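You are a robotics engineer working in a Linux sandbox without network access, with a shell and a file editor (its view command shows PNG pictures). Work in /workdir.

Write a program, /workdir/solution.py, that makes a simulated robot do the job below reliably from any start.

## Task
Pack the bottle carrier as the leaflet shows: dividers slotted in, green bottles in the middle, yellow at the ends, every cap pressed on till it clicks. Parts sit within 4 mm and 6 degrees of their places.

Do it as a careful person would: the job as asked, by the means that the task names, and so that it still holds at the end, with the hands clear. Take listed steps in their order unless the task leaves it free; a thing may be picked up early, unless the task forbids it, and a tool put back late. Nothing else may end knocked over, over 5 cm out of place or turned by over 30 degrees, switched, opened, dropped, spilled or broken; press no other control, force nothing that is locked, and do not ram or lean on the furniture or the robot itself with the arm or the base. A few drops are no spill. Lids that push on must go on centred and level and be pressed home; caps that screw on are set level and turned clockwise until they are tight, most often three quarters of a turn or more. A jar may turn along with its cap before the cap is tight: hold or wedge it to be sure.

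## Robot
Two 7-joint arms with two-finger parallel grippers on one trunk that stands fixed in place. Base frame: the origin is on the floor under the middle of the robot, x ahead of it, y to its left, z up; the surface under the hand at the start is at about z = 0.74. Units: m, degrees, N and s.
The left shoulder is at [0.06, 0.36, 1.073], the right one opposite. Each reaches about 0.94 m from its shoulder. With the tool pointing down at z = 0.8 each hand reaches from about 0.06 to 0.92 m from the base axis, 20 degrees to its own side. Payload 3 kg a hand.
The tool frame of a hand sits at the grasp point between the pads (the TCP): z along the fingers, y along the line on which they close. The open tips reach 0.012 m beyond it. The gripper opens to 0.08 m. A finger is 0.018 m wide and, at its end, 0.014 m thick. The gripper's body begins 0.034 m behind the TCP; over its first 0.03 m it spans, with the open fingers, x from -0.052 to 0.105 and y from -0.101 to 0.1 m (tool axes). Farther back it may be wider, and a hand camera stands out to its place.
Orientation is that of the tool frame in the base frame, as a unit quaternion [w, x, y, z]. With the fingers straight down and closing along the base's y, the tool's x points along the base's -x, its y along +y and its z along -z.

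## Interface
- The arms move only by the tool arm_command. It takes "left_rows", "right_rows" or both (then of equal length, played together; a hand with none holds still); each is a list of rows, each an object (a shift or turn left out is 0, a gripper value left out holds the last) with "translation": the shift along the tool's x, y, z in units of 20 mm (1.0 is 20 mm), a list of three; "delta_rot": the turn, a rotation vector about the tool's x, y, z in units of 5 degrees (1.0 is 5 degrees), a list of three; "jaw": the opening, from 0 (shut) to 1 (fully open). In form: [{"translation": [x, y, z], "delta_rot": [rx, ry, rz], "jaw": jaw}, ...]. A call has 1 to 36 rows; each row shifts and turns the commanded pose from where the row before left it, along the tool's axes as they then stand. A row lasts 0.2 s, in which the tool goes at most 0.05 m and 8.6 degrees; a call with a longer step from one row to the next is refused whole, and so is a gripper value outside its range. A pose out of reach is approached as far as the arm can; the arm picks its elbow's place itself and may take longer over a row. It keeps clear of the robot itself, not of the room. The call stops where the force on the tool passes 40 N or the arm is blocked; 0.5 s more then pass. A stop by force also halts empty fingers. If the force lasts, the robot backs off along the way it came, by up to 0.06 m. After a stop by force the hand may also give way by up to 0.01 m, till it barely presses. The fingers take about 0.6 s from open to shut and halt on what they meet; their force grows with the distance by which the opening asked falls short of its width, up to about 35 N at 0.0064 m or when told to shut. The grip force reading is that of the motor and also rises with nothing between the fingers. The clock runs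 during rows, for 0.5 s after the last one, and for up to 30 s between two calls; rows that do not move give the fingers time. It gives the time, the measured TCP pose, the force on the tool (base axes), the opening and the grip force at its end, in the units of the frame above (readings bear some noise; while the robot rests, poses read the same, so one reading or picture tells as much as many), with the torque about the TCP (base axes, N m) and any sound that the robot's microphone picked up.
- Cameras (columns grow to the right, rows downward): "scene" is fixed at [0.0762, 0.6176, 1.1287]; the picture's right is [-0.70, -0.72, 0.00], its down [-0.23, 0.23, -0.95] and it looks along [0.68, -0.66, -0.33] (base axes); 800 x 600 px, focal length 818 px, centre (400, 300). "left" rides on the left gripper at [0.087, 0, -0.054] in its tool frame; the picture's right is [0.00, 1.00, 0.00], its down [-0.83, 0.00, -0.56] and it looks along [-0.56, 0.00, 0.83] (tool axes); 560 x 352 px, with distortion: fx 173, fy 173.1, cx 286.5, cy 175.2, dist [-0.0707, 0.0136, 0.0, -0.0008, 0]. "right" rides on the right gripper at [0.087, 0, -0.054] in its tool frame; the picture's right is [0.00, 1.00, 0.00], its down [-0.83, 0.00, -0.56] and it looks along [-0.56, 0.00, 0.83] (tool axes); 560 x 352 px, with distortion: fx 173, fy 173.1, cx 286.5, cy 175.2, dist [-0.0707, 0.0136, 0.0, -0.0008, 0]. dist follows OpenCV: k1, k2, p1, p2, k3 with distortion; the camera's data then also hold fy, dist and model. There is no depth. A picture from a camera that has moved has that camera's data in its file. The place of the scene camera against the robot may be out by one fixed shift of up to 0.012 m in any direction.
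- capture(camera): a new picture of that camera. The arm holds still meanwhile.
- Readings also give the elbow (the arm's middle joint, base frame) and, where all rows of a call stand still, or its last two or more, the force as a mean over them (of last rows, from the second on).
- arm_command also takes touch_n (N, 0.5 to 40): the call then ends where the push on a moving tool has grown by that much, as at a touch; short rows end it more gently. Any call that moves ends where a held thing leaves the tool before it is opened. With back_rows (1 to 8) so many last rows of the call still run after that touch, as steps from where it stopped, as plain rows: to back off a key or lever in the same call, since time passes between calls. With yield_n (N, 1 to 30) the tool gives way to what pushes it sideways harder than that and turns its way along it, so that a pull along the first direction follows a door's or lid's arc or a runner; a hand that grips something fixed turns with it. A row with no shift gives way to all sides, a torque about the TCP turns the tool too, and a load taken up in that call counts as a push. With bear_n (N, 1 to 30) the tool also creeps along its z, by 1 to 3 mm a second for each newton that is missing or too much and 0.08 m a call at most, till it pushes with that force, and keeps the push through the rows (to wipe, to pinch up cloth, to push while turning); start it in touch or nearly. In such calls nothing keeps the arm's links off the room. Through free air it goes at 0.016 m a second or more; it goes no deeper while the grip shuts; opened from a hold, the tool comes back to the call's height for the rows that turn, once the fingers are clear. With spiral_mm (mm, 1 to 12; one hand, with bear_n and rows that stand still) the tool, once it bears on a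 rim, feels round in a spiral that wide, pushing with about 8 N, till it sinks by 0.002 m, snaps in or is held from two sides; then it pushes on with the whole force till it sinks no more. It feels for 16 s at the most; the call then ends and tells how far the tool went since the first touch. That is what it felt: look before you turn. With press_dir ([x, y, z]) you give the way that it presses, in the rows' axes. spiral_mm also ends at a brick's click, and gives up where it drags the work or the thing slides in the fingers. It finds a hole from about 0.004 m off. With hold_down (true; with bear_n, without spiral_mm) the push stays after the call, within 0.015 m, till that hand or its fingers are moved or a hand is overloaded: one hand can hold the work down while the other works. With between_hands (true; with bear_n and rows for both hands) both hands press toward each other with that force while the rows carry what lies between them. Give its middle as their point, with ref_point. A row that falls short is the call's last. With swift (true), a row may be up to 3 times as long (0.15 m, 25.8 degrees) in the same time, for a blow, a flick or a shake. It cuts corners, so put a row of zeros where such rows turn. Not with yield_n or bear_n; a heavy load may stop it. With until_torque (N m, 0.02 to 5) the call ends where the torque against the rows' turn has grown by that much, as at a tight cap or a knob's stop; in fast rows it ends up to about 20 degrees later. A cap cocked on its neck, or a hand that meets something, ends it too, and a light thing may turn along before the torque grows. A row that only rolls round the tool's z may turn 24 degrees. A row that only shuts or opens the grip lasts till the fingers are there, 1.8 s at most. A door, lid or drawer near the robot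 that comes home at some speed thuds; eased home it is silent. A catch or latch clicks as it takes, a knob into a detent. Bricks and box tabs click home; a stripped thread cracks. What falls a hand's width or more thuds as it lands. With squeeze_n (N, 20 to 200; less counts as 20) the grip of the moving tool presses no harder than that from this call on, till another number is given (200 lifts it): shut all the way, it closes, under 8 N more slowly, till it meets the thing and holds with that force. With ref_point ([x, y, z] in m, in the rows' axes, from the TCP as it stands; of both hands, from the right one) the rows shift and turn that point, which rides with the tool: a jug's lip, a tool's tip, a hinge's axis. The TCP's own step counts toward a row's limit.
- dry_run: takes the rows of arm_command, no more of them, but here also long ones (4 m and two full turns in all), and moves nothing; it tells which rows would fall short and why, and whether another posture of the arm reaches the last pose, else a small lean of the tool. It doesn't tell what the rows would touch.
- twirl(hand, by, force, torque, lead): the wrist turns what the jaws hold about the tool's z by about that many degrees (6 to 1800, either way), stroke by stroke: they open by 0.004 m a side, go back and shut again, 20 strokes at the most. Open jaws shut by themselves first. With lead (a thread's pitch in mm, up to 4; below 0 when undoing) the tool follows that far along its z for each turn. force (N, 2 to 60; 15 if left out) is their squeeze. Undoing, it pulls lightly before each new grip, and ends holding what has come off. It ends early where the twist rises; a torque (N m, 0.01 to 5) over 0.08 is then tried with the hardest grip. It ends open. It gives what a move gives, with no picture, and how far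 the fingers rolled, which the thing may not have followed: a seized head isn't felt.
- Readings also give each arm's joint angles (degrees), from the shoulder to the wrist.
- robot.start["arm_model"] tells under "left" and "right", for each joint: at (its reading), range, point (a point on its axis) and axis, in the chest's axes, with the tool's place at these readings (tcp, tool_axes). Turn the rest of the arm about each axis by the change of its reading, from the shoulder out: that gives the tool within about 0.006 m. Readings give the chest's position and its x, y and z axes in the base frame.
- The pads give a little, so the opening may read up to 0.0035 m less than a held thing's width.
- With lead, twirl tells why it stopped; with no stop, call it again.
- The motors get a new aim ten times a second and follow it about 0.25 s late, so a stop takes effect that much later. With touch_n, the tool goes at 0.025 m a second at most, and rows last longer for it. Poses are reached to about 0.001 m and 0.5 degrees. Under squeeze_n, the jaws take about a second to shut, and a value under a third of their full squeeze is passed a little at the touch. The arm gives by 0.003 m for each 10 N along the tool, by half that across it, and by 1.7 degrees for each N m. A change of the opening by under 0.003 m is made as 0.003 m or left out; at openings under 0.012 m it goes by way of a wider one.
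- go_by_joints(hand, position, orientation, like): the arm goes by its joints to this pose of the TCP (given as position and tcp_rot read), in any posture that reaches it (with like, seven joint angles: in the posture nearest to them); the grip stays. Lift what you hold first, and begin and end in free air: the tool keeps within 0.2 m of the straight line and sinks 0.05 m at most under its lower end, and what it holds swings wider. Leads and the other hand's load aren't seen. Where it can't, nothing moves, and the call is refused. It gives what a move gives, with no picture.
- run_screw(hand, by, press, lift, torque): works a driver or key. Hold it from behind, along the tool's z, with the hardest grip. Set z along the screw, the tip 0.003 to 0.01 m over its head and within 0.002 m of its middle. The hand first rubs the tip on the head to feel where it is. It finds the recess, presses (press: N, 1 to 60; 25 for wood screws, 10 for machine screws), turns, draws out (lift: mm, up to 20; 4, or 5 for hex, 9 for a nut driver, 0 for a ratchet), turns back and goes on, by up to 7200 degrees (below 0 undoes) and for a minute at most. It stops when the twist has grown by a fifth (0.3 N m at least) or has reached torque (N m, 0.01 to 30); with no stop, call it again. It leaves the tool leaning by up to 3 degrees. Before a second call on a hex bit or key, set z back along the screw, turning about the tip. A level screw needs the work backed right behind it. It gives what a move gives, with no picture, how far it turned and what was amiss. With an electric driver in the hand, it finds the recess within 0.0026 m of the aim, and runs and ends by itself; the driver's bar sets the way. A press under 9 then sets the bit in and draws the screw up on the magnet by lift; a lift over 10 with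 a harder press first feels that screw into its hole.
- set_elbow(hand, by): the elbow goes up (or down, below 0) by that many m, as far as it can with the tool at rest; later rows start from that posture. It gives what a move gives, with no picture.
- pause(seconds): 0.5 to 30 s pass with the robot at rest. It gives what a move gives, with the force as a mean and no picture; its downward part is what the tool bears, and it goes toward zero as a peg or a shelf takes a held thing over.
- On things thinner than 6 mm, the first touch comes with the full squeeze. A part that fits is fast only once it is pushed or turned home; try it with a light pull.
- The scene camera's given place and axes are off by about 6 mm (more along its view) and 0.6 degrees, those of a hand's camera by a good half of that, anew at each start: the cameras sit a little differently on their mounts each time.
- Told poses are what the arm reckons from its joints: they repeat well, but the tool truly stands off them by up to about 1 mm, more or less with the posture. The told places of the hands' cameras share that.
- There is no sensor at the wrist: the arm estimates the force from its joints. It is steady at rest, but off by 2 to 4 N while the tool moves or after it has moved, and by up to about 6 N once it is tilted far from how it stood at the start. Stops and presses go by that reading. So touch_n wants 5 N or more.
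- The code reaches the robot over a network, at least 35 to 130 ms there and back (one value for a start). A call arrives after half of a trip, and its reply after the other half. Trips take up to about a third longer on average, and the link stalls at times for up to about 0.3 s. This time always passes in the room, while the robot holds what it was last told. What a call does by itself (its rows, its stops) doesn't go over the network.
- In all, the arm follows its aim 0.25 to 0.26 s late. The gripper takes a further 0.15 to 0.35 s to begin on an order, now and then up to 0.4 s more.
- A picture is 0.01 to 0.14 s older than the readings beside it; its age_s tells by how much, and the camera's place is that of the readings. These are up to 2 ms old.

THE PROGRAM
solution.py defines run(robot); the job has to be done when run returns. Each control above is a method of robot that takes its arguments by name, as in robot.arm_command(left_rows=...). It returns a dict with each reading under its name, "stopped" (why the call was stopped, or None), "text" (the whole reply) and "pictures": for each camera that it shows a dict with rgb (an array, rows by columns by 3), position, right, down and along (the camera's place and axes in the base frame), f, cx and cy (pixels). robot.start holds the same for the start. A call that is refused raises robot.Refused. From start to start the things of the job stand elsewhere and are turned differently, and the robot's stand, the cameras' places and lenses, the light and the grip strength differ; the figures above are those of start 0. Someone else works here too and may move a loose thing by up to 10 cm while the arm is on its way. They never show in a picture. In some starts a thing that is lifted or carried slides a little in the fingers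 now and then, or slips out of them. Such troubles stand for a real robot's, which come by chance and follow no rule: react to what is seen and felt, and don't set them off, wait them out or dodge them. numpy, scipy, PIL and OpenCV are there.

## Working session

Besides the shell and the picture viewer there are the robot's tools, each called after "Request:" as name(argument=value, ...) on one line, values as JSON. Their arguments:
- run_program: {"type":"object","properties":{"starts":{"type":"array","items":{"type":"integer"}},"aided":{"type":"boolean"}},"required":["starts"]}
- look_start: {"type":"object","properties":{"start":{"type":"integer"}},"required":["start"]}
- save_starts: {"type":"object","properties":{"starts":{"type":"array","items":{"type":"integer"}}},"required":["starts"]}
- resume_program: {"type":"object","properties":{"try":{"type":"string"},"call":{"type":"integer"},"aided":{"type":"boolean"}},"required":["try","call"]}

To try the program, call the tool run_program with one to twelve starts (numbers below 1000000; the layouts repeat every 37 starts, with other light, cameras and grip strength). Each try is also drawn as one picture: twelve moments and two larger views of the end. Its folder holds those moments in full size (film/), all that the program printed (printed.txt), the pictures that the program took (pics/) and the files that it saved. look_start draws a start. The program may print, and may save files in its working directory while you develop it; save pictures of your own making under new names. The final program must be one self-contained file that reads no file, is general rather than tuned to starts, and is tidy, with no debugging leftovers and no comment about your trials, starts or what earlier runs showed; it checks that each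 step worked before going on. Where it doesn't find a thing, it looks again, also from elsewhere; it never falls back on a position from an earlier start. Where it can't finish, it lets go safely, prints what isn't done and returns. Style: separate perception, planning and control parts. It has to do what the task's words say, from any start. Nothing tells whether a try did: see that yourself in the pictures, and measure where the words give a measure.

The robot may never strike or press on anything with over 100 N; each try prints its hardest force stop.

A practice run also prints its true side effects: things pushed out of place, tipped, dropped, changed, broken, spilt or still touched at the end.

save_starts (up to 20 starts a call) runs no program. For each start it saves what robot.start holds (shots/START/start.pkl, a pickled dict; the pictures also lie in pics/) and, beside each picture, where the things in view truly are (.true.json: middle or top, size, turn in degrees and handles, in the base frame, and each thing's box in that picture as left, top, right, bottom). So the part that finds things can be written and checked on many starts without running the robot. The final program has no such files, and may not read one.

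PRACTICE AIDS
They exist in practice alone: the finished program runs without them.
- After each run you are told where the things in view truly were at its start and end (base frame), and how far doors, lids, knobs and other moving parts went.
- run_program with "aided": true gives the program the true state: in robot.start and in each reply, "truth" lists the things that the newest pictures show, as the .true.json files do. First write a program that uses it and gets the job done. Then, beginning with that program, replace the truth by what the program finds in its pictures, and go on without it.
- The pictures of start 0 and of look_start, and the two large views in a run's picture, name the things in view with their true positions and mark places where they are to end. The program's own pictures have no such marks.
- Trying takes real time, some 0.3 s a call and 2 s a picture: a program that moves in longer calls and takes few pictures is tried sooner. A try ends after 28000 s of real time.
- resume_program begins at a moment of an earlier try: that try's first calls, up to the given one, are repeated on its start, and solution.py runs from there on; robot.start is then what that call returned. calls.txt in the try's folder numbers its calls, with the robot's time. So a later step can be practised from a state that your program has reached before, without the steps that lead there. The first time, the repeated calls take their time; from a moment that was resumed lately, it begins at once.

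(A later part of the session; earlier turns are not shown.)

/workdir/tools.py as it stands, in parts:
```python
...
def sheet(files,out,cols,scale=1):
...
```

Request:
run_program(starts=[1], aided=true)

```text
start 1: the program ran to its end; ended at 274 s after 284 calls; force stops 0; side effects: none; picture: runs/009_start1/film.png
truly, at the start (base frame, m): long divider middle [0.846, -0.032, 0.773], turned -91.0 degrees; short divider middle [0.744, -0.029, 0.773], turned -91.0 degrees; short divider middle [0.778, -0.03, 0.773], turned -91.0 degrees; short divider middle [0.812, -0.031, 0.773], turned -91.0 degrees; refill bottle middle [0.68, 0.212, 0.809], turned 120.0 degrees; refill bottle middle [0.753, 0.11, 0.809], turned -54.0 degrees; refill bottle middle [0.679, 0.328, 0.809], turned 11.0 degrees; refill bottle middle [0.781, 0.319, 0.809], turned 74.0 degrees; refill bottle middle [0.651, -0.185, 0.809], turned 105.0 degrees; refill bottle middle [0.731, -0.179, 0.809], turned 149.0 degrees; refill bottle middle [0.67, -0.324, 0.809], turned -171.0 degrees; refill bottle middle [0.837, -0.188, 0.809], turned -104.0 degrees; bottle cap middle [0.418, 0.046, 0.751], turned -67.0 degrees; bottle cap middle [0.527, 0.166, 0.751], turned -153.0 degrees; bottle cap middle [0.541, 0.26, 0.751], turned 128.0 degrees; bottle cap middle [0.416, 0.316, 0.751], turned 46.0 degrees
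truly, at the end (base frame, m): long divider middle [0.545, -0.011, 0.772], turned -96.0 degrees; short divider middle [0.658, -0.029, 0.773], turned -91.0 degrees; short divider middle [0.692, -0.029, 0.773], turned -91.0 degrees; short divider middle [0.545, -0.011, 0.772], turned 174.0 degrees; refill bottle middle [0.68, 0.212, 0.809], turned 120.0 degrees; refill bottle middle [0.753, 0.11, 0.809], turned -54.0 degrees; refill bottle middle [0.679, 0.328, 0.809], turned 11.0 degrees; refill bottle middle [0.781, 0.319, 0.809], turned 74.0 degrees; refill bottle middle [0.651, -0.185, 0.809], turned 105.0 degrees; refill bottle middle [0.731, -0.179, 0.809], turned 149.0 degrees; refill bottle middle [0.67, -0.324, 0.809], turned -171.0 degrees; refill bottle middle [0.837, -0.188, 0.809], turned -104.0 degrees; bottle cap middle [0.418, 0.046, 0.751], turned -67.0 degrees; bottle cap middle [0.527, 0.166, 0.751], turned -153.0 degrees; bottle cap middle [0.541, 0.26, 0.751], turned 128.0 degrees; bottle cap middle [0.416, 0.316, 0.751], turned 46.0 degrees
-0.6  1.6] w 0.0031 ["stopped in row 16 (right hand): the force on the tool changed by as much as was asked; the commanded pose now lies on the row's line, as far along as the tool got"]
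   T 0 long divider [0.543, -0.009, 0.772] -95.0 0 [0.744, 0.8]
   T 0 long divider [0.543, -0.01, 0.772] -95.0 0 [0.744, 0.8]
[542.99  -9.37 740.01] -5.547441917299667
   T 3 short divider [0.727, -0.03, 0.773] -91.0 0 [0.745, 0.801]
grip p [726.4 -50.1 795.1] F [ 0.7 -0.3  0.3] w 0.0031 []
   T 3 short divider [0.726, -0.03, 0.773] -91.0 0 [0.745, 0.801]
   T 3 short divider [0.726, -0.03, 0.857] -91.0 0 [0.829, 0.885]
   T 3 short divider [0.543, -0.008, 0.849] 175.0 0 [0.821, 0.877]
short 0 0 err [ 0.05 -0.16] [-0.25  0.14] in depth below rim 24.8 [0.2 1.  0.5] carrier moved [ 0.23 -0.46] -0.21 1.00
short 0 1 err [ 0.75 -0.08] [0.15 0.32] in depth below rim 24.8 [0.1 0.8 0.6] carrier moved [0.35 0.26] -0.05 1.00
short 0 -1 err [0.12 0.06] [-0.08  0.26] in depth below rim 24.7 [1. 2. 2.] carrier moved [ 0.01 -0.92] -0.30 1.00
short 0 1.5 err [0.16 0.13] [-0.04 -0.07] in depth below rim 24.9 [ 0.4 -0.5  1.7] carrier moved [0.42 0.67] -0.17 1.00
short 0 -1.5 err [ 0.17 -0.07] [0.27 0.33] STOP depth below rim 3.6 [-0.2  0.7  1.6] carrier moved [0.94 0.55] 0.07 1.00
short 1 0 err [ 0.09 -0.12] [-0.11 -0.02] in depth below rim 24.4 [0.7 0.4 1.3] carrier moved [ 0.5  -0.56] -0.03 1.00
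short -1 0 err [-0.4 -0.2] [-0.4  0. ] in depth below rim 25.3 [0.  0.5 0.6] carrier moved [-0.18 -0.05] -0.11 1.00
short 2 0 err [ 0.01 -0.13] [-0.09  0.17] in depth below rim 24.4 [-0.1  0.6  0.8] carrier moved [ 1.68 -0.55] -0.10 1.00
short -2 0 err [0.24 0.14] [-0.06  0.24] in depth below rim 25.6 [-0.2  0.   1. ] carrier moved [-1.8  -0.05] 0.00 1.00
short 3 0 err [-0.07 -0.17] [-0.17  0.13] STOP depth below rim -0.2 [-0.6  1.8  0.9] carrier moved [1.03 0.04] -0.04 1.00
short -3 0 err [-0.25 -0.03] [0.05 0.27] STOP depth below rim -0.9 [1.7 0.9 1.5] carrier moved [-0.22 -0.34] 0.07 1.00
short 0 0 err [-0.14 -0.17] [-0.24 -0.07] in depth below rim 24.7 [ 0.7  0.6 -0.2] carrier moved [-0.09 -0.53] -0.06 1.00
down p [526.8  -8.9 793.9] F [0.2 0.8 2.8] w 0.0031 ["stopped in row 16 (right hand): the force on the tool changed by as much as was asked; the commanded pose now lies on the row's line, as far along as the tool got"]
   T 3 short divider [0.546, -0.011, 0.772] 174.0 0 [0.744, 0.8]
   T 3 short divider [0.545, -0.011, 0.772] 174.0 0 [0.744, 0.8]
[545.88 -11.98 740.19] -6.503405296125099
```

```bash
cd /workdir; head -c 2800 runs/009_start1/printed.txt
```

```text
cal Fit(values=array([-5.51,  0.01,  0.84,  0.22, -0.11, -0.  , -1.88,  3.72, -0.14, -0.39]), support=np.float64(0.9953703703703703), count=215)
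[642.12  -0.28 739.86] -0.39266923230661427
   T 0 long divider [0.761, -0.03, 0.773] -91.0 0 [0.745, 0.801]
grip p [761.2 -30.  795.4] F [ 2.5 -0.1 -0.2] w 0.0031 []
   T 0 long divider [0.761, -0.03, 0.773] -91.0 0 [0.745, 0.801]
   T 0 long divider [0.761, -0.03, 0.858] -91.0 0 [0.83, 0.886]
   T 0 long divider [0.542, -0.001, 0.848] -91.0 0 [0.82, 0.876]
long 0 0 err [0.34 0.74] [0.34 0.24] in depth below rim 20.4 [1.  0.3 0. ] carrier moved [0.23 0.31] -0.15 0.97
long 0 1 err [-0.2 -0.3] [-0.5 -0.2] in depth below rim 20.4 [ 1.8  0.9 -0.7] carrier moved [-0.37 -0.26] -0.28 0.97
long 0 -1 err [-0.02  0.05] [ 0.48 -0.15] in depth below rim 20.8 [0.2 0.6 1.8] carrier moved [-0.   -1.02] -0.47 0.97
long 0 2 err [ 0.28 -0.08] [-0.12  0.02] in depth below rim 20.4 [ 0.3 -0.4  0.7] carrier moved [0.2  0.83] -0.53 0.97
long 0 -2 err [ 0.25 -0.08] [0.55 0.12] in depth below rim 20.6 [ 0.6 -0.2  0.3] carrier moved [ 0.28 -1.65] -0.41 0.97
long 0 3 err [-0.02 -0.22] [-0.02 -0.22] in depth below rim 20.4 [-0.2  0.8  1. ] carrier moved [-0.3   1.55] -0.38 0.97
long 0 -3 err [0.12 0.27] [0.52 1.17] STOP depth below rim 0.3 [1.4 0.  1. ] carrier moved [ 0.17 -0.33] 0.07 0.97
long 0.5 0 err [-0.45  0.41] [-0.35  0.41] in depth below rim 20.0 [0.7 0.2 0.1] carrier moved [ 0.28 -0.06] -0.29 0.97
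long -0.5 0 err [0.23 0.2 ] [-0.07 -0.2 ] in depth below rim 20.0 [ 1.2 -0.7  0.2] carrier moved [-0.65 -1.13] -0.18 0.97
long 1 0 err [ 0.01 -0.29] [0.21 0.01] in depth below rim 20.2 [1.2 1.5 1. ] carrier moved [ 0.6  -0.59] -0.38 0.97
long -1 0 err [ 0.33 -0.46] [ 0.23 -0.86] in depth below rim 20.4 [0.6 0.4 1.4] carrier moved [-0.83 -1.7 ] -0.36 0.97
long 1.5 0 err [ 0.04 -0.7 ] [ 0.54 -0.4 ] in depth below rim 20.1 [ 0.2 -0.1  0.9] carrier moved [ 1.8  -1.77] -0.44 0.97
long -1.5 0 err [0.1  0.48] [0.5  0.28] in depth below rim 20.0 [0.2 1.3 1. ] carrier moved [-0.87 -1.26] -0.23 0.97
long 2.5 0 err [-0.16  0.02] [0.74 0.72] STOP depth below rim 2.3 [0.6 0.3 2.4] carrier moved [-0.08  0.15] -0.05 0.97
long 0 0 err [0.03 0.15] [0.23 0.35] in depth below rim 20.5 [0.3 1.3 0.5] carrier moved [ 0.26 -0.99] -0.35 0.97
down p [543.5  -8.8 794.4] F [ 0.1 -0.6  1.6] w 0.0031 ["stopped in row 16 (right hand): the force on the tool changed by as much as was asked; the commanded pose now lies on the row's line, as far along as the tool got"]
   T 0 long divider [0.543, -0.009, 0.772] -95.0 0 [0.744, 0.8]
   T 0 long divider [0.543, -0.01, 0.772] -95.0 0 [0.744, 0.8]
[542.99  -9.37 740.01] -5.547441917299667
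   T 3 short divider [0.727, -0.03, 0.773] -91.0 0 [0.745, 0.801]
grip p [726.4 -50.1 795.1] F [ 0.7 -0.3  0.3] w 0.0031 []
   T 3
```

```bash
cd /workdir; ls; wc -l src/*.py *.py; cat build.sh; cat src/10_basics.py
```

```text
base0.py
base1.py
build.sh
c2.py
c3.py
c4.py
calib_dev.py
dev_tail.py
e1.py
pics
runs
shots
solution.py
src
start0
t1.py
tmp
tools.py
  133 src/10_basics.py
  188 src/20_views.py
  102 src/40_control.py
   40 base0.py
   46 base1.py
   17 c2.py
   15 c3.py
   18 c4.py
  107 calib_dev.py
   41 dev_tail.py
   30 e1.py
  494 solution.py
   14 t1.py
   33 tools.py
 1278 total
#!/bin/sh
cd /workdir; cat src/*.py "$@" > solution.py
"""Pack the bottle carrier: dividers, green bottles, yellow bottles, caps.

The file has five parts: sizes, perception, planning, control, and the job that ties them together.
Lengths are in metres and angles in degrees; places are in the base frame unless said otherwise.
"""
from collections import namedtuple
from dataclasses import dataclass, field, replace
from functools import cached_property
from itertools import product

import cv2
import numpy as np
from scipy.optimize import linear_sum_assignment
from scipy.spatial.transform import Rotation

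# ======================================================================================
# Sizes and small geometry helpers
# ======================================================================================

TABLE = 0.74

CARRIER_HALF = np.array([0.0546, 0.1066])      # outer half width (x) and half length (y)
CARRIER_HEIGHT = 0.0614
CARRIER_WALL = 0.004
CARRIER_FLOOR = 0.003
RIB_TOP = 0.055
CELL_PITCH = 0.052

DIVIDER_HEIGHT = 0.056
DIVIDER_THICKNESS = 0.003
LONG_HALF, SHORT_HALF = 0.102, 0.050
RACK_HALF = np.array([0.068, 0.045])
RACK_FLOOR = 0.005
RACK_HEIGHT = 0.020
RACK_SLOTS = (-0.051, -0.017, 0.017, 0.051)    # nearest first; the last holds the long divider

BOTTLE_RADIUS = 0.0228
BOTTLE_HEIGHT = 0.139
BOTTLE_PROFILE = np.array([[0.0, BOTTLE_RADIUS], [0.096, BOTTLE_RADIUS], [0.116, 0.013],
                           [0.120, 0.013], [0.1201, 0.0105], [BOTTLE_HEIGHT, 0.0105]])
LABEL_BAND = (0.026, 0.061)
NECK_RADIUS = 0.0105
FOIL_RADIUS = 0.0098
CAP_RADIUS = 0.0145
CAP_HEIGHT = 0.022

FULL_OPENING = 0.08
UP = np.array([0.0, 0.0, 1.0])
POINTING_DOWN = np.diag([-1.0, 1.0, -1.0])


def turn(x=0.0, y=0.0, z=0.0):
    """Rotation matrix of a rotation vector given in degrees."""
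    return cv2.Rodrigues(np.radians([x, y, z]))[0]


def turn_between(start, end):
    """Rotation vector in degrees, in the axes of start, that leads to end."""
    return np.degrees(Rotation.from_matrix(start.T @ end).as_rotvec())


def wrap(angle, around=0.0, period=360.0):
    return (angle - around + period / 2) % period - period / 2 + around


def unit(vectors):
    return vectors / np.maximum(np.linalg.norm(vectors, axis=-1, keepdims=True), 1e-12)


def ramp(values, zero, one):
    return np.clip((values - zero) / (one - zero), 0.0, 1.0)


@dataclass
class Pose:
    """A rigid frame: where its origin is and how its axes lie."""
    at: np.ndarray
    axes: np.ndarray = field(default_factory=lambda: np.eye(3))

    @staticmethod
    def flat(x, y, yaw=0.0, z=TABLE):
        return Pose(np.array([x, y, z], float), turn(z=yaw))

    @staticmethod
    def hand(at, yaw, lean=0.0):
        """A tool pointing down; a positive lean raises its camera side."""
        return Pose(np.array(at, float), turn(z=yaw) @ POINTING_DOWN @ turn(y=lean))

    def __mul__(self, other):
        return Pose(self.at + self.axes @ other.at, self.axes @ other.axes)

    def inverse(self):
        return Pose(-self.axes.T @ self.at, self.axes.T)

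    def world(self, points):
        return np.asarray(points) @ self.axes.T + self.at

    def local(self, points):
        return (np.asarray(points) - self.at) @ self.axes

    def shifted(self, x=0.0, y=0.0, z=0.0):
        """The same frame, moved along the base axes."""
        return Pose(self.at + [x, y, z], self.axes)

    def at_height(self, z):
        return self.shifted(z=z - self.at[2])

    def nudged(self, change):
        """The frame moved by (x, y, z in mm, turns about x, y, z in degrees) in its own axes."""
        return self * Pose(np.asarray(change[:3]) * 1e-3, turn(*change[3:]))

    @property
    def xy(self):
        return self.at[:2]

    @property
    def yaw(self):
        """Heading of the y axis against the base's y."""
        return np.degrees(np.arctan2(-self.axes[0, 1], self.axes[1, 1]))

    @property
    def tilt(self):
        return np.degrees(np.arccos(np.clip(self.axes[2, 2], -1, 1)))


def distance(first, second):
    return float(np.linalg.norm(first.xy - second.xy))


class Setback(Exception):
    """A step did not work; the job looks again and decides anew."""
```

```bash
cd /workdir; cat src/20_views.py; cat src/40_control.py
```

```text
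# ======================================================================================
# Perception
# ======================================================================================

MOUNT = Pose(np.array([0.08665, 0.0, -0.0533]), turn(y=-34.19) @ turn(z=90.0))
MOUNT_SPREAD = (3.0, 3.0, 3.0, 0.3, 0.3, 0.3)
PAD_HALF_WIDTH, PAD_FRONT, PAD_BACK = 0.0084, 0.0101, -0.0052
PAD_THICKNESS_SIDE, PAD_THICKNESS_BACK = 0.0094, 0.0081

# Mixes of balanced red, green and blue in which a thing is brighter than what surrounds it.
CHANNELS = {"red": (1.0, -1.3, 0.3), "yellow": (0.0, 1.0, -1.0), "green": (-1.0, 1.0, 0.0),
            "brown": (1.0, 0.0, -1.0), "light": (0.33, 0.33, 0.33), "dark": (-0.33, -0.33, -0.33)}

Curve = namedtuple("Curve", "view channel pixels normals usable")
Fit = namedtuple("Fit", "values support count")


class Camera:
    """What is learnt about one hand camera: its true seat on the hand and its colour cast."""

    def __init__(self, picture):
        self.offset = np.zeros(6)
        table = np.median(picture["rgb"][:200].reshape(-1, 3), axis=0)
        self.cast = (table / table.mean()).astype(np.float32)


class View:
    """One picture of a hand camera, with the tool's pose and opening when it was taken."""

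    def __init__(self, camera, picture, position, opening):
        self.camera, self.picture, self.opening = camera, picture, opening
        u, _, vt = np.linalg.svd(np.column_stack([picture[k] for k in ("right", "down", "along")]))
        self.tool = Pose(np.array(position, float), u @ vt @ MOUNT.axes.T)
        colour = picture["rgb"].astype(np.float32) / camera.cast
        upper = colour[:220:4, ::4].reshape(-1, 3)
        grey = upper[np.ptp(upper, axis=1) < 0.12 * upper.max(axis=1)]
        self.colour = colour / np.float32(np.median(grey if len(grey) > 100 else upper))
        self._channels = {}

    @property
    def eye(self):
        return self.tool * MOUNT.nudged(self.camera.offset)

    def project(self, points):
        """Pixels of points of any leading shape; those behind or far beside the lens go off the picture."""
        local = self.eye.local(points)
        depth = np.maximum(local[..., 2], 1e-4)
        x, y = np.clip(local[..., 0] / depth, -3, 3), np.clip(local[..., 1] / depth, -3, 3)
        k1, k2, p1, p2, k3 = self.picture["dist"]
        r2 = x * x + y * y
        gain = 1 + r2 * (k1 + r2 * (k2 + r2 * k3))
        column = self.picture["f"] * (x * gain + 2 * p1 * x * y + p2 * (r2 + 2 * x * x))
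        row = self.picture["fy"] * (y * gain + p1 * (r2 + 2 * y * y) + 2 * p2 * x * y)
        return np.stack([column + self.picture["cx"] - 0.5, row + self.picture["cy"] - 0.5], axis=-1)

    def channel(self, name):
        if name not in self._channels:
            self._channels[name] = self.colour @ np.float32(CHANNELS[name])
        return self._channels[name]

    @cached_property
    def masks(self):
        """For each colour, how surely each pixel has it (0 to 1)."""
        colour = cv2.GaussianBlur(self.colour, (0, 0), 0.6)
        top = np.maximum(colour.max(axis=2), 0.2)
        warm, gold = (colour[..., 0] - colour[..., 1]) / top, (colour[..., 1] - colour[..., 2]) / top
        return {"red": ramp(warm, 0.22, 0.36) * ramp(gold - 0.2 * warm, 0.13, 0.06),
                "yellow": ramp(gold, 0.34, 0.44) * ramp(warm, -0.05, 0.08),
                "green": ramp(gold, 0.12, 0.24) * ramp(warm, -0.10, -0.22),
                "brown": (ramp(gold, 0.12, 0.19) * ramp(gold, 0.44, 0.36)
                          * ramp(warm, 0.08, 0.15) * ramp(warm, 0.45, 0.36)),
                "plain": ramp(np.hypot(warm, gold), 0.24, 0.14)}

    @cached_property
    def open_area(self):
        """1 where the picture shows the room, 0 on the gripper and at the border."""
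        area = np.zeros(self.colour.shape[:2], np.float32)
        area[3:-3, 3:-3] = 1
        inner = self.opening / 2
        sections = [(0.0105, 0.009, 0.0, 0.0145), (-0.006, 0.009, 0.0, 0.0155),
                    (-0.025, 0.011, 0.009, 0.027), (-0.036, 0.011, 0.009, 0.027)]
        blocks = [[(sx * x, side * (inner + y), z) for z, x, *ys in pair for y in ys for sx in (-1, 1)]
                  for pair in zip(sections, sections[1:]) for side in (-1, 1)]
        for block in blocks:
            pixels = self.project(self.tool.world(block)).round().astype(np.int32)
            cv2.fillConvexPoly(area, cv2.convexHull(pixels), 0)
        area[int(self.project(self.tool.world([0.018, 0.0, -0.034]))[1]):] = 0
        return cv2.erode(area, np.ones((3, 3)))

    @staticmethod
    def read(image, pixels):
        """Image values at pixels of any leading shape; 0 off the picture."""
        flat = pixels.reshape(-1, 2).astype(np.float32)
        rows = np.pad(flat, ((0, -len(flat) % 256), (0, 0))).reshape(-1, 256, 2)
        return cv2.remap(image, rows, None, cv2.INTER_LINEAR).ravel()[:len(flat)].reshape(pixels.shape[:-1])

    def look_up(self, colour, points):
        """How surely the points show this colour, and whether they are in sight at all."""
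        pixels = self.project(points)
        return self.read(self.masks[colour], pixels), self.read(self.open_area, pixels)

    def curve(self, channel, points, along, outward, usable=True, on_gripper=False):
        """Picture of an edge; the channel is expected to drop in the outward direction."""
        pixels, ahead, outside = self.project(np.stack([points, points + 2e-4 * along, points + 2e-4 * outward]))
        normals = unit(ahead - pixels)[:, ::-1] * [1, -1]
        normals *= np.where(((outside - pixels) * normals).sum(axis=1) < 0, -1, 1)[:, None]
        in_sight = np.ones(len(pixels), bool) if on_gripper else self.read(self.open_area, pixels) > 0.99
        return Curve(self, channel, pixels, normals, in_sight & usable)


def find_edges(curve, reach, least_step=0.07):
    """Search along the normals for the drop of the channel; gives the pixels and which were found."""
    steps = np.arange(-reach - 1.5, reach + 1.51, 0.5)
    sideways = curve.normals[:, ::-1] * [1, -1]
    line = curve.pixels[:, None] + steps[:, None] * curve.normals[:, None]
    image = curve.view.channel(curve.channel)
    profile = np.mean([View.read(image, line + k * sideways[:, None]) for k in (-0.8, 0, 0.8)], axis=0)
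    drop, places = profile[:, :-4] - profile[:, 4:], steps[2:-2]
    inner = drop[:, 1:-1]
    peaks = (inner >= drop[:, :-2]) & (inner >= drop[:, 2:])
    best = np.argmax(inner * peaks * np.exp(-0.5 * (places[1:-1] / reach) ** 2), axis=1)
    rows = np.arange(len(best))
    before, peak, after = drop[rows, best], drop[rows, best + 1], drop[rows, best + 2]
    fine = np.clip(0.25 * (before - after) / np.minimum(before - 2 * peak + after, -1e-6), -0.5, 0.5)
    found = curve.usable & peaks[rows, best] & (peak > least_step)
    return curve.pixels + (places[best + 1] + fine)[:, None] * curve.normals, found


def fit_outline(model, spread, reaches=(6, 3, 2), start=None):
    """Find the values, about zero within spread, at which the model's curves lie on picture edges."""
    prior = np.asarray(spread, float) ** -2
    values = np.zeros(len(prior)) if start is None else np.array(start, float)
    for reach in reaches:
        curves = model(values)
        edges, found = map(np.concatenate, zip(*[find_edges(curve, reach) for curve in curves]))
        normals = np.concatenate([curve.normals for curve in curves])

        def misfit(trial):
            pixels = np.concatenate([curve.pixels for curve in model(trial)])
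            return ((pixels - edges) * normals).sum(axis=1)[found]

        error = misfit(values)
        slopes = np.column_stack([(misfit(values + step) - error) / 0.02 for step in 0.02 * np.eye(len(values))])
        for scale in (0.6 * reach, 0.3 * reach, 0.2 * reach, 0.15 * reach):
            weights = 2.0 / (1 + (error / scale) ** 2)
            change = -np.linalg.solve(slopes.T @ (slopes * weights[:, None]) + np.diag(prior),
                                      slopes.T @ (weights * error) + prior * values)
            values, error = values + change, error + slopes @ change
    count = int((np.abs(error) < 0.8).sum())
    return Fit(values, count / max(sum(curve.usable.sum() for curve in curves), 1), count)


# ---- Outlines of the things --------------------------------------------------------------

def straight_edge(view, channel, frame, start, end, outward, count, **options):
    points = frame.world(np.linspace(start, end, count))
    along = frame.axes @ unit(np.subtract(end, start))
    return view.curve(channel, points, along, frame.axes @ outward, **options)


def pad_outline(view):
    curves = []
    for side in (-1, 1):
        x, near, far, flank, back = (PAD_HALF_WIDTH, *(side * (view.opening / 2 + depth) for depth in
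                                                       (0.0025, 0.0065, PAD_THICKNESS_SIDE, PAD_THICKNESS_BACK)))
        edges = [((x, near, PAD_FRONT), (x, far, PAD_FRONT), (0, 0, 1)),
                 ((-x, near, PAD_BACK), (-x, far, PAD_BACK), (-1, 0, 0)),
                 ((x, flank, PAD_FRONT - 0.002), (x, flank, PAD_BACK + 0.002), (0, side, 0)),
                 ((x - 0.003, back, PAD_BACK), (0.002 - x, back, PAD_BACK), (0, side, 0))]
        curves += [straight_edge(view, "dark", view.tool, *edge, 4, on_gripper=True) for edge in edges]
    return curves


def carrier_outline(view, pose):
    """The outer edge of the rim, on the sides where it borders on the background."""
    eye = pose.local(view.eye.at)
    curves = []
    for axis, side in product((0, 1), (-1, 1)):
        outward, along = side * np.eye(3)[axis], np.eye(3)[1 - axis]
        sight = unit(np.array([CARRIER_HALF[axis] - side * eye[axis], eye[2] - CARRIER_HEIGHT]))
        middle = (outward * (CARRIER_HALF[axis] - 0.001 * (1 - sight[1]))
                  + UP * (CARRIER_HEIGHT - 0.001 * (1 - abs(sight[0]))))
        reach = along * (CARRIER_HALF[1 - axis] - 0.009)
        curves.append(straight_edge(view, "red", pose, middle - reach, middle + reach, outward, 24 - 10 * axis,
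                                    usable=sight[0] > -0.01))
    return curves


# ======================================================================================
# Control
# ======================================================================================

TRAVEL_STEP, TURN_STEP, LAST_STEP = 0.04, 8.0, 0.004       # per row
ROWS_PER_CALL = 36


class Arm:
    """Moves one arm, and keeps track of the pose that its rows have commanded."""

    def __init__(self, robot, name):
        self.robot, self.name = robot, name
        self.side = 1 if name == "left" else -1
        self.reply = robot.start
        self.aim = self.pose
        self.camera = Camera(robot.start["pictures"][name])

    def reading(self, what):
        return self.reply[f"{self.name}_{what}"]

    @property
    def pose(self):
        axes = Rotation.from_quat(np.roll(self.reading("tcp_rot"), -1)).as_matrix()
        return Pose(np.array(self.reading("position")), axes)

    @property
    def opening(self):
        return self.reading("gripper_width")

    @property
    def force(self):
        return np.array(self.reading("ft_force"))

    def look(self):
        picture = self.robot.capture(camera=self.name)["pictures"][self.name]
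        return View(self.camera, picture, self.reading("position"), self.opening)

    def _path(self, start, end, step):
        """Poses from start to end; the turn about the vertical goes the way that the wrist allows."""
        first, last = (wrap(pose.yaw, wrist_centre(self.side, pose.at)) for pose in (start, end))
        rest = turn(z=-first) @ start.axes
        lean = turn_between(rest, turn(z=-last) @ end.axes)
        length = np.linalg.norm(end.at - start.at)
        angle = abs(last - first) + np.linalg.norm(lean)
        count = max(1, int(np.ceil(max(length / step, angle / TURN_STEP) - 1e-6)))
        shares = np.linspace(0, 1, count + 1)[1:]
        if length / count > 2 * LAST_STEP:
            shares = np.insert(shares, -1, 1 - LAST_STEP / length)
        return [Pose(start.at + s * (end.at - start.at), turn(z=first + s * (last - first)) @ rest @ turn(*(s * lean)))
                for s in shares]

    def _send(self, rows, **options):
        self.reply = self.robot.arm_command(**{f"{self.name}_rows": rows}, **options)

    def _resync(self):
        """Keep the reckoned aim near the readings; False if the arm did not get to it."""
        pose = self.pose
        miss, twist = pose.at - self.aim.at, turn_between(self.aim.axes, pose.axes)
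        if self.reply["stopped"] or "out of reach" in self.reply["text"] or np.linalg.norm(miss) > 0.012:
            self.aim = pose
            return False
        self.aim = Pose(self.aim.at + 0.4 * miss, self.aim.axes @ turn(*(0.4 * twist)))
        return True

    def try_move(self, *goals, step=TRAVEL_STEP, opening=None, **options):
        """Go through the goals in straight lines; False if stopped on the way."""
        poses = []
        for goal in goals:
            poses += self._path(poses[-1] if poses else self.aim, goal, step)
        for first in range(0, len(poses), ROWS_PER_CALL):
            rows = []
            for pose in poses[first:first + ROWS_PER_CALL]:
                rows.append({"translation": (self.aim.local(pose.at) / 0.02).tolist(),
                             "delta_rot": (turn_between(self.aim.axes, pose.axes) / 5).tolist()})
                self.aim = pose
            if opening is not None:
                rows[0]["jaw"] = opening / FULL_OPENING
            self._send(rows, **options)
            if not self._resync():
                return False
        return True

    def move(self, *goals, **options):
        if not self.try_move(*goals, **options):
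            raise Setback(f"the {self.name} arm was stopped: {self.reply['stopped'] or 'out of reach'}")

    def settle(self, goal, tolerance=0.0003):
        """Come down on the goal in short steps, again and again until the reading agrees sideways."""
        bias = np.zeros(3)
        for _ in range(5):
            self.move(goal.shifted(*(bias + 0.005 * UP)), goal.shifted(*bias), step=0.005)
            miss = (goal.at - self.pose.at) * [1, 1, 0]
            if np.linalg.norm(miss) < tolerance:
                break
            bias = 0.4 * miss

    def set_opening(self, opening):
        self._send([{"jaw": opening / FULL_OPENING}])
        self._resync()
```

```bash
cd /workdir; cat dev_tail.py; cat e1.py; cat t1.py; cat tools.py
```

```text
def wrist_centre(side, at):
    return np.degrees(np.arctan2(at[1] - 0.36 * side, at[0] - 0.06)) - 45 * side

def calibrate(camera, views, guess):
    def model(values):
        camera.offset = values[:6]
        pose = guess.nudged([*values[6:9], 0, 0, values[9]])
        return [c for v in views for c in carrier_outline(v, pose) + pad_outline(v)]
    f = fit_outline(model, (*MOUNT_SPREAD, 30, 30, 1, 10), (14, 10, 6, 3, 2))
    camera.offset = f.values[:6]
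    return guess.nudged([*f.values[6:9], 0, 0, f.values[9]]), f
def fit_carrier(views, guess, reaches=(6,3,2)):
    place = lambda v: guess.nudged([*v[:3], 0, 0, v[3]])
    f = fit_outline(lambda v: [c for w in views for c in carrier_outline(w, place(v))], (20, 20, 0.7, 10), reaches)
    return place(f.values), f
import pickle
LOG=[]
_look=Arm.look
def _logged(self):
    g=self.robot.capture(camera=self.name); self.truth=g.get('truth')
    LOG.append((self.name,g['pictures'][self.name],self.reading('position'),self.opening,self.camera.offset.copy(),self.camera.cast,self.truth))
    return View(self.camera,g['pictures'][self.name],self.reading('position'),self.opening)
Arm.look=_logged
np.set_printoptions(precision=2,suppress=True,linewidth=200)
def dump(): pickle.dump(LOG,open('log.pkl','wb'))
def extra(a):
    return [l for l in a.reply['text'].split('\n') if not any(l.startswith(k) for k in ('t:','left_','right_','chest','left joints','right joints'))]
def show(a,*w): print(*w,'p',a.pose.at*1e3,'F',a.force,'w',a.opening,extra(a))
def tr(a,i):
    a.look(); x=a.truth[i]; print('   T',i,x['name'],x['centre'],x['yaw'],x['tilt'],x['foot_top_z']); return x
def prelude(robot):
    L,R=Arm(robot,'left'),Arm(robot,'right'); T=robot.start['truth']
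    L.move(Pose.hand([0.42,0.42,1.08],0))
    g=Pose.flat(T[1]['centre'][0]-0.10,T[1]['centre'][1]+0.025)
    R.move(Pose.hand(g.at+[0.06,0,0.23],0)); v1=R.look()
    R.move(Pose.hand(g.at+[0.0,0.02,0.22],90)); v2=R.look()
    c,f=calibrate(R.camera,[v1,v2],g); print('cal',f)
    return L,R,T,c
def drag(a,grip,goal):
    a.move(grip.at_height(0.93),opening=0.02); a.move(grip,step=0.02); a.set_opening(0)
    a.move(goal,step=0.01); a.set_opening(0.02); a.move(goal.at_height(0.93))
def scan(R,c,base,offs,deep,name):
    for dx,dy in offs:
        R.move((c*base).shifted(z=0.010)); c,f=fit_carrier([R.look()],c); c0=c
        goal=(c*base).shifted(dx*1e-3,dy*1e-3,0.003); R.settle(goal); e=(R.pose.at-goal.at)*1e3
        ok=R.try_move(goal.shifted(z=-0.003-deep),step=0.003,touch_n=6); e2=(R.pose.at-goal.at)*1e3; F=R.force
        R.move(R.aim.at_height(goal.at[2]+0.007)); c,f=fit_carrier([R.look()],c)
        print(name,dx,dy,'err',e[:2],e2[:2],'in' if ok else 'STOP','depth below rim %.1f'%(-e2[2]-3),F,'carrier moved',(c.at-c0.at)[:2]*1e3,'%.2f'%(c.yaw-c0.yaw),'%.2f'%f.support)
    return c
def run(robot):
    L,R,T,c=prelude(robot); print(c.at*1e3,c.yaw)
    g=c*Pose.hand([-0.0526,-0.026,0.055],90); drag(R,g,g.shifted(x=-0.10))
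    g=Pose.hand([*T[1]['centre'][:2],0.79],T[1]['yaw']+180); drag(R,g,g.shifted(x=-0.085))
    c=c.shifted(x=-0.1)
    x=tr(R,0); g=Pose.hand([*x['centre'][:2],0.795],x['yaw']+180)
    R.move(g.at_height(0.86)); R.look(); R.settle(g); R.set_opening(0); show(R,'grip'); tr(R,0)
    R.move(R.aim.at_height(0.88),step=0.015); tr(R,0)
    base=Pose.hand([0,0,CARRIER_HEIGHT+0.05],90)
    R.move((c*base).shifted(z=0.02)); tr(R,0)
    c=scan(R,c,base,[(0,0),(0,1),(0,-1),(0,2),(0,-2),(0,3),(0,-3),(0.5,0),(-0.5,0),(1,0),(-1,0),(1.5,0),(-1.5,0),(2.5,0),(0,0)],0.02,'long')
    goal=c*base; R.settle(goal); R.try_move(goal.shifted(z=-0.062),step=0.004,touch_n=7); show(R,'down'); tr(R,0)
    R.set_opening(0.02); R.move(R.aim.at_height(0.9)); tr(R,0); c,f=fit_carrier([R.look()],c); print(c.at*1e3,c.yaw)
    x=tr(R,3); g=Pose.hand([*x['centre'][:2],0.795],x['yaw']+180).nudged([20,0,0,0,0,0])
    R.move(g.at_height(0.86)); R.look(); R.settle(g); R.set_opening(0); show(R,'grip'); tr(R,3)
    R.move(R.aim.at_height(0.88),step=0.015); tr(R,3)
    base=Pose.hand([-0.02,0,CARRIER_HEIGHT+0.05],0)
    R.move((c*base).shifted(z=0.02)); tr(R,3)
    c=scan(R,c,base,[(0,0),(0,1),(0,-1),(0,1.5),(0,-1.5),(1,0),(-1,0),(2,0),(-2,0),(3,0),(-3,0),(0,0)],0.025,'short')
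    goal=c*base; R.settle(goal); R.try_move(goal.shifted(z=-0.062),step=0.004,touch_n=7); show(R,'down'); tr(R,3)
    R.set_opening(0.02); R.move(R.aim.at_height(0.9)); tr(R,3); c,f=fit_carrier([R.look()],c); print(c.at*1e3,c.yaw)
    dump()
exec(open('src/10_basics.py').read()+open('src/20_views.py').read()+open('dev_tail.py').read())
import pickle,time
np.set_printoptions(precision=2,suppress=True,linewidth=200)
for r,c in (('008_start1',(.64,0)),('008_start2',(.64,-.05)),('008_start5',(.615,0)),('008_start6',(.64,0))):
    L=pickle.load(open(f'runs/{r}/log.pkl','rb'))
    for h in ('right','left'):
        cam=Camera(pickle.load(open(f'shots/{r[9:]}/start.pkl','rb'))['pictures'][h])
        V=[View(cam,g['pictures'][h],d[h+'_position'],d[h+'_gripper_width']) for g,d in L if h in g['pictures']]
        ref=None
        for sub in (range(15),(0,10),(0,2,7,10),(0,2,7,10,12)):
            t=time.time(); p,f=calibrate(cam,[V[i] for i in sub],Pose.flat(c[0]+.006,c[1]-.005,2))
            E=MOUNT.nudged(cam.offset); pts=np.array([[0,0,0.0],[0,0,.06],[0,0,.13]])
            if ref is None: ref=E
            print(r,h,f.values,'%.2f'%f.support,'%.1fs'%(time.time()-t),((E.world(ref.local(pts))-pts)*1e3).ravel())
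import cv2, numpy as np, pickle, json, glob
def crop(src, box, scale, out):
    im=cv2.imread(src); x0,y0,x1,y1=box
    cv2.imwrite(out, cv2.resize(im[y0:y1,x0:x1],None,fx=scale,fy=scale,interpolation=cv2.INTER_CUBIC))
def sheet(files,out,cols,scale=1):
    ims=[cv2.imread(f) if isinstance(f,str) else f for f in files]
    ims=[cv2.resize(i,None,fx=scale,fy=scale,interpolation=cv2.INTER_AREA if scale<1 else cv2.INTER_CUBIC) for i in ims]
    h=max(i.shape[0] for i in ims); w=max(i.shape[1] for i in ims)
    rows=(len(ims)+cols-1)//cols
    S=np.zeros((rows*h,cols*w,3),np.uint8)
    for k,i in enumerate(ims):
        S[k//cols*h:k//cols*h+i.shape[0],k%cols*w:k%cols*w+i.shape[1]]=i
    cv2.imwrite(out,S)
def project(c,P):
    P=np.asarray(P,float); d=P-np.array(c['position'])
    z=d@np.array(c['along']); x=d@np.array(c['right'])/z; y=d@np.array(c['down'])/z
    if 'dist' in c:
        k1,k2,p1,p2,k3=c['dist']; r2=x*x+y*y; s=1+k1*r2+k2*r2*r2+k3*r2**3
        x,y=x*s+2*p1*x*y+p2*(r2+2*x*x), y*s+p1*(r2+2*y*y)+2*p2*x*y
    return np.stack([c['f']*x+c['cx'],c.get('fy',c['f'])*y+c['cy']],-1)
def load(png):
    c=json.load(open(png[:-4]+'.json')); c['bgr']=cv2.imread(png); return c
def ortho(c,o,eu,ev,w,h,res,grid=0.01):
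    u,v=np.meshgrid(np.arange(int(w/res))*res,np.arange(int(h/res))*res)
    P=np.array(o)+u[...,None]*np.array(eu)+v[...,None]*np.array(ev)
    uv=project(c,P).astype(np.float32)
    im=cv2.remap(c['bgr'],uv[...,0],uv[...,1],cv2.INTER_CUBIC)
    if grid:
        ov=im.copy()
        for k in range(int(w/grid)+1): cv2.line(ov,(round(k*grid/res),0),(round(k*grid/res),im.shape[0]),(255,255,0) if k%5==0 else (255,255,255))
        for k in range(int(h/grid)+1): cv2.line(ov,(0,round(k*grid/res)),(im.shape[1],round(k*grid/res)),(255,255,0) if k%5==0 else (255,255,255))
        im=cv2.addWeighted(im,.75,ov,.25,0)
    return im
```

View /workdir/start0/pics/000_scene.png

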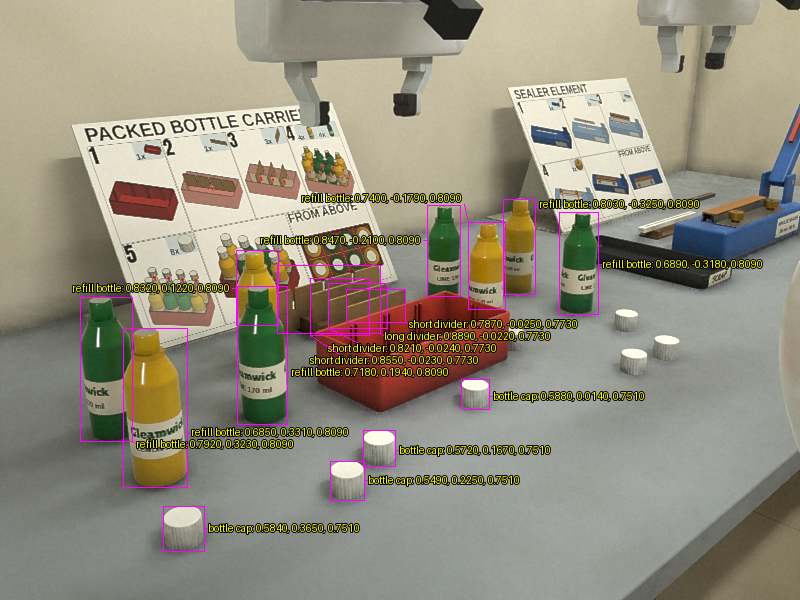

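```bash
cd /workdir; ls runs runs/009_start1 shots/0 shots/0/pics; tail -5 runs/009_start1/calls.txt; python3 -c "
from tools import *
sheet([f'shots/{k}/pics/000_{h}.png' for k in (0,1,2,3) for h in ('left','right')],'tmp/a.png',2,1.2)"
```

```text
runs:
002_start1
003_start0
004_start0
005_start0
006_start0
007_start0
008_start1
008_start2
008_start5
008_start6
009_start1

runs/009_start1:
calls.txt
film
film.png
log.pkl
pics
printed.txt
solution.py

shots/0:
pics
start.pkl

shots/0/pics:
000_left.json
000_left.png
000_left.true.json
000_right.json
000_right.png
000_right.true.json
000_scene.json
000_scene.png
000_scene.true.json
280 270.8 s capture
281 272.4 s arm_command
282 273.7 s arm_command
283 273.7 s capture
284 273.8 s capture
```

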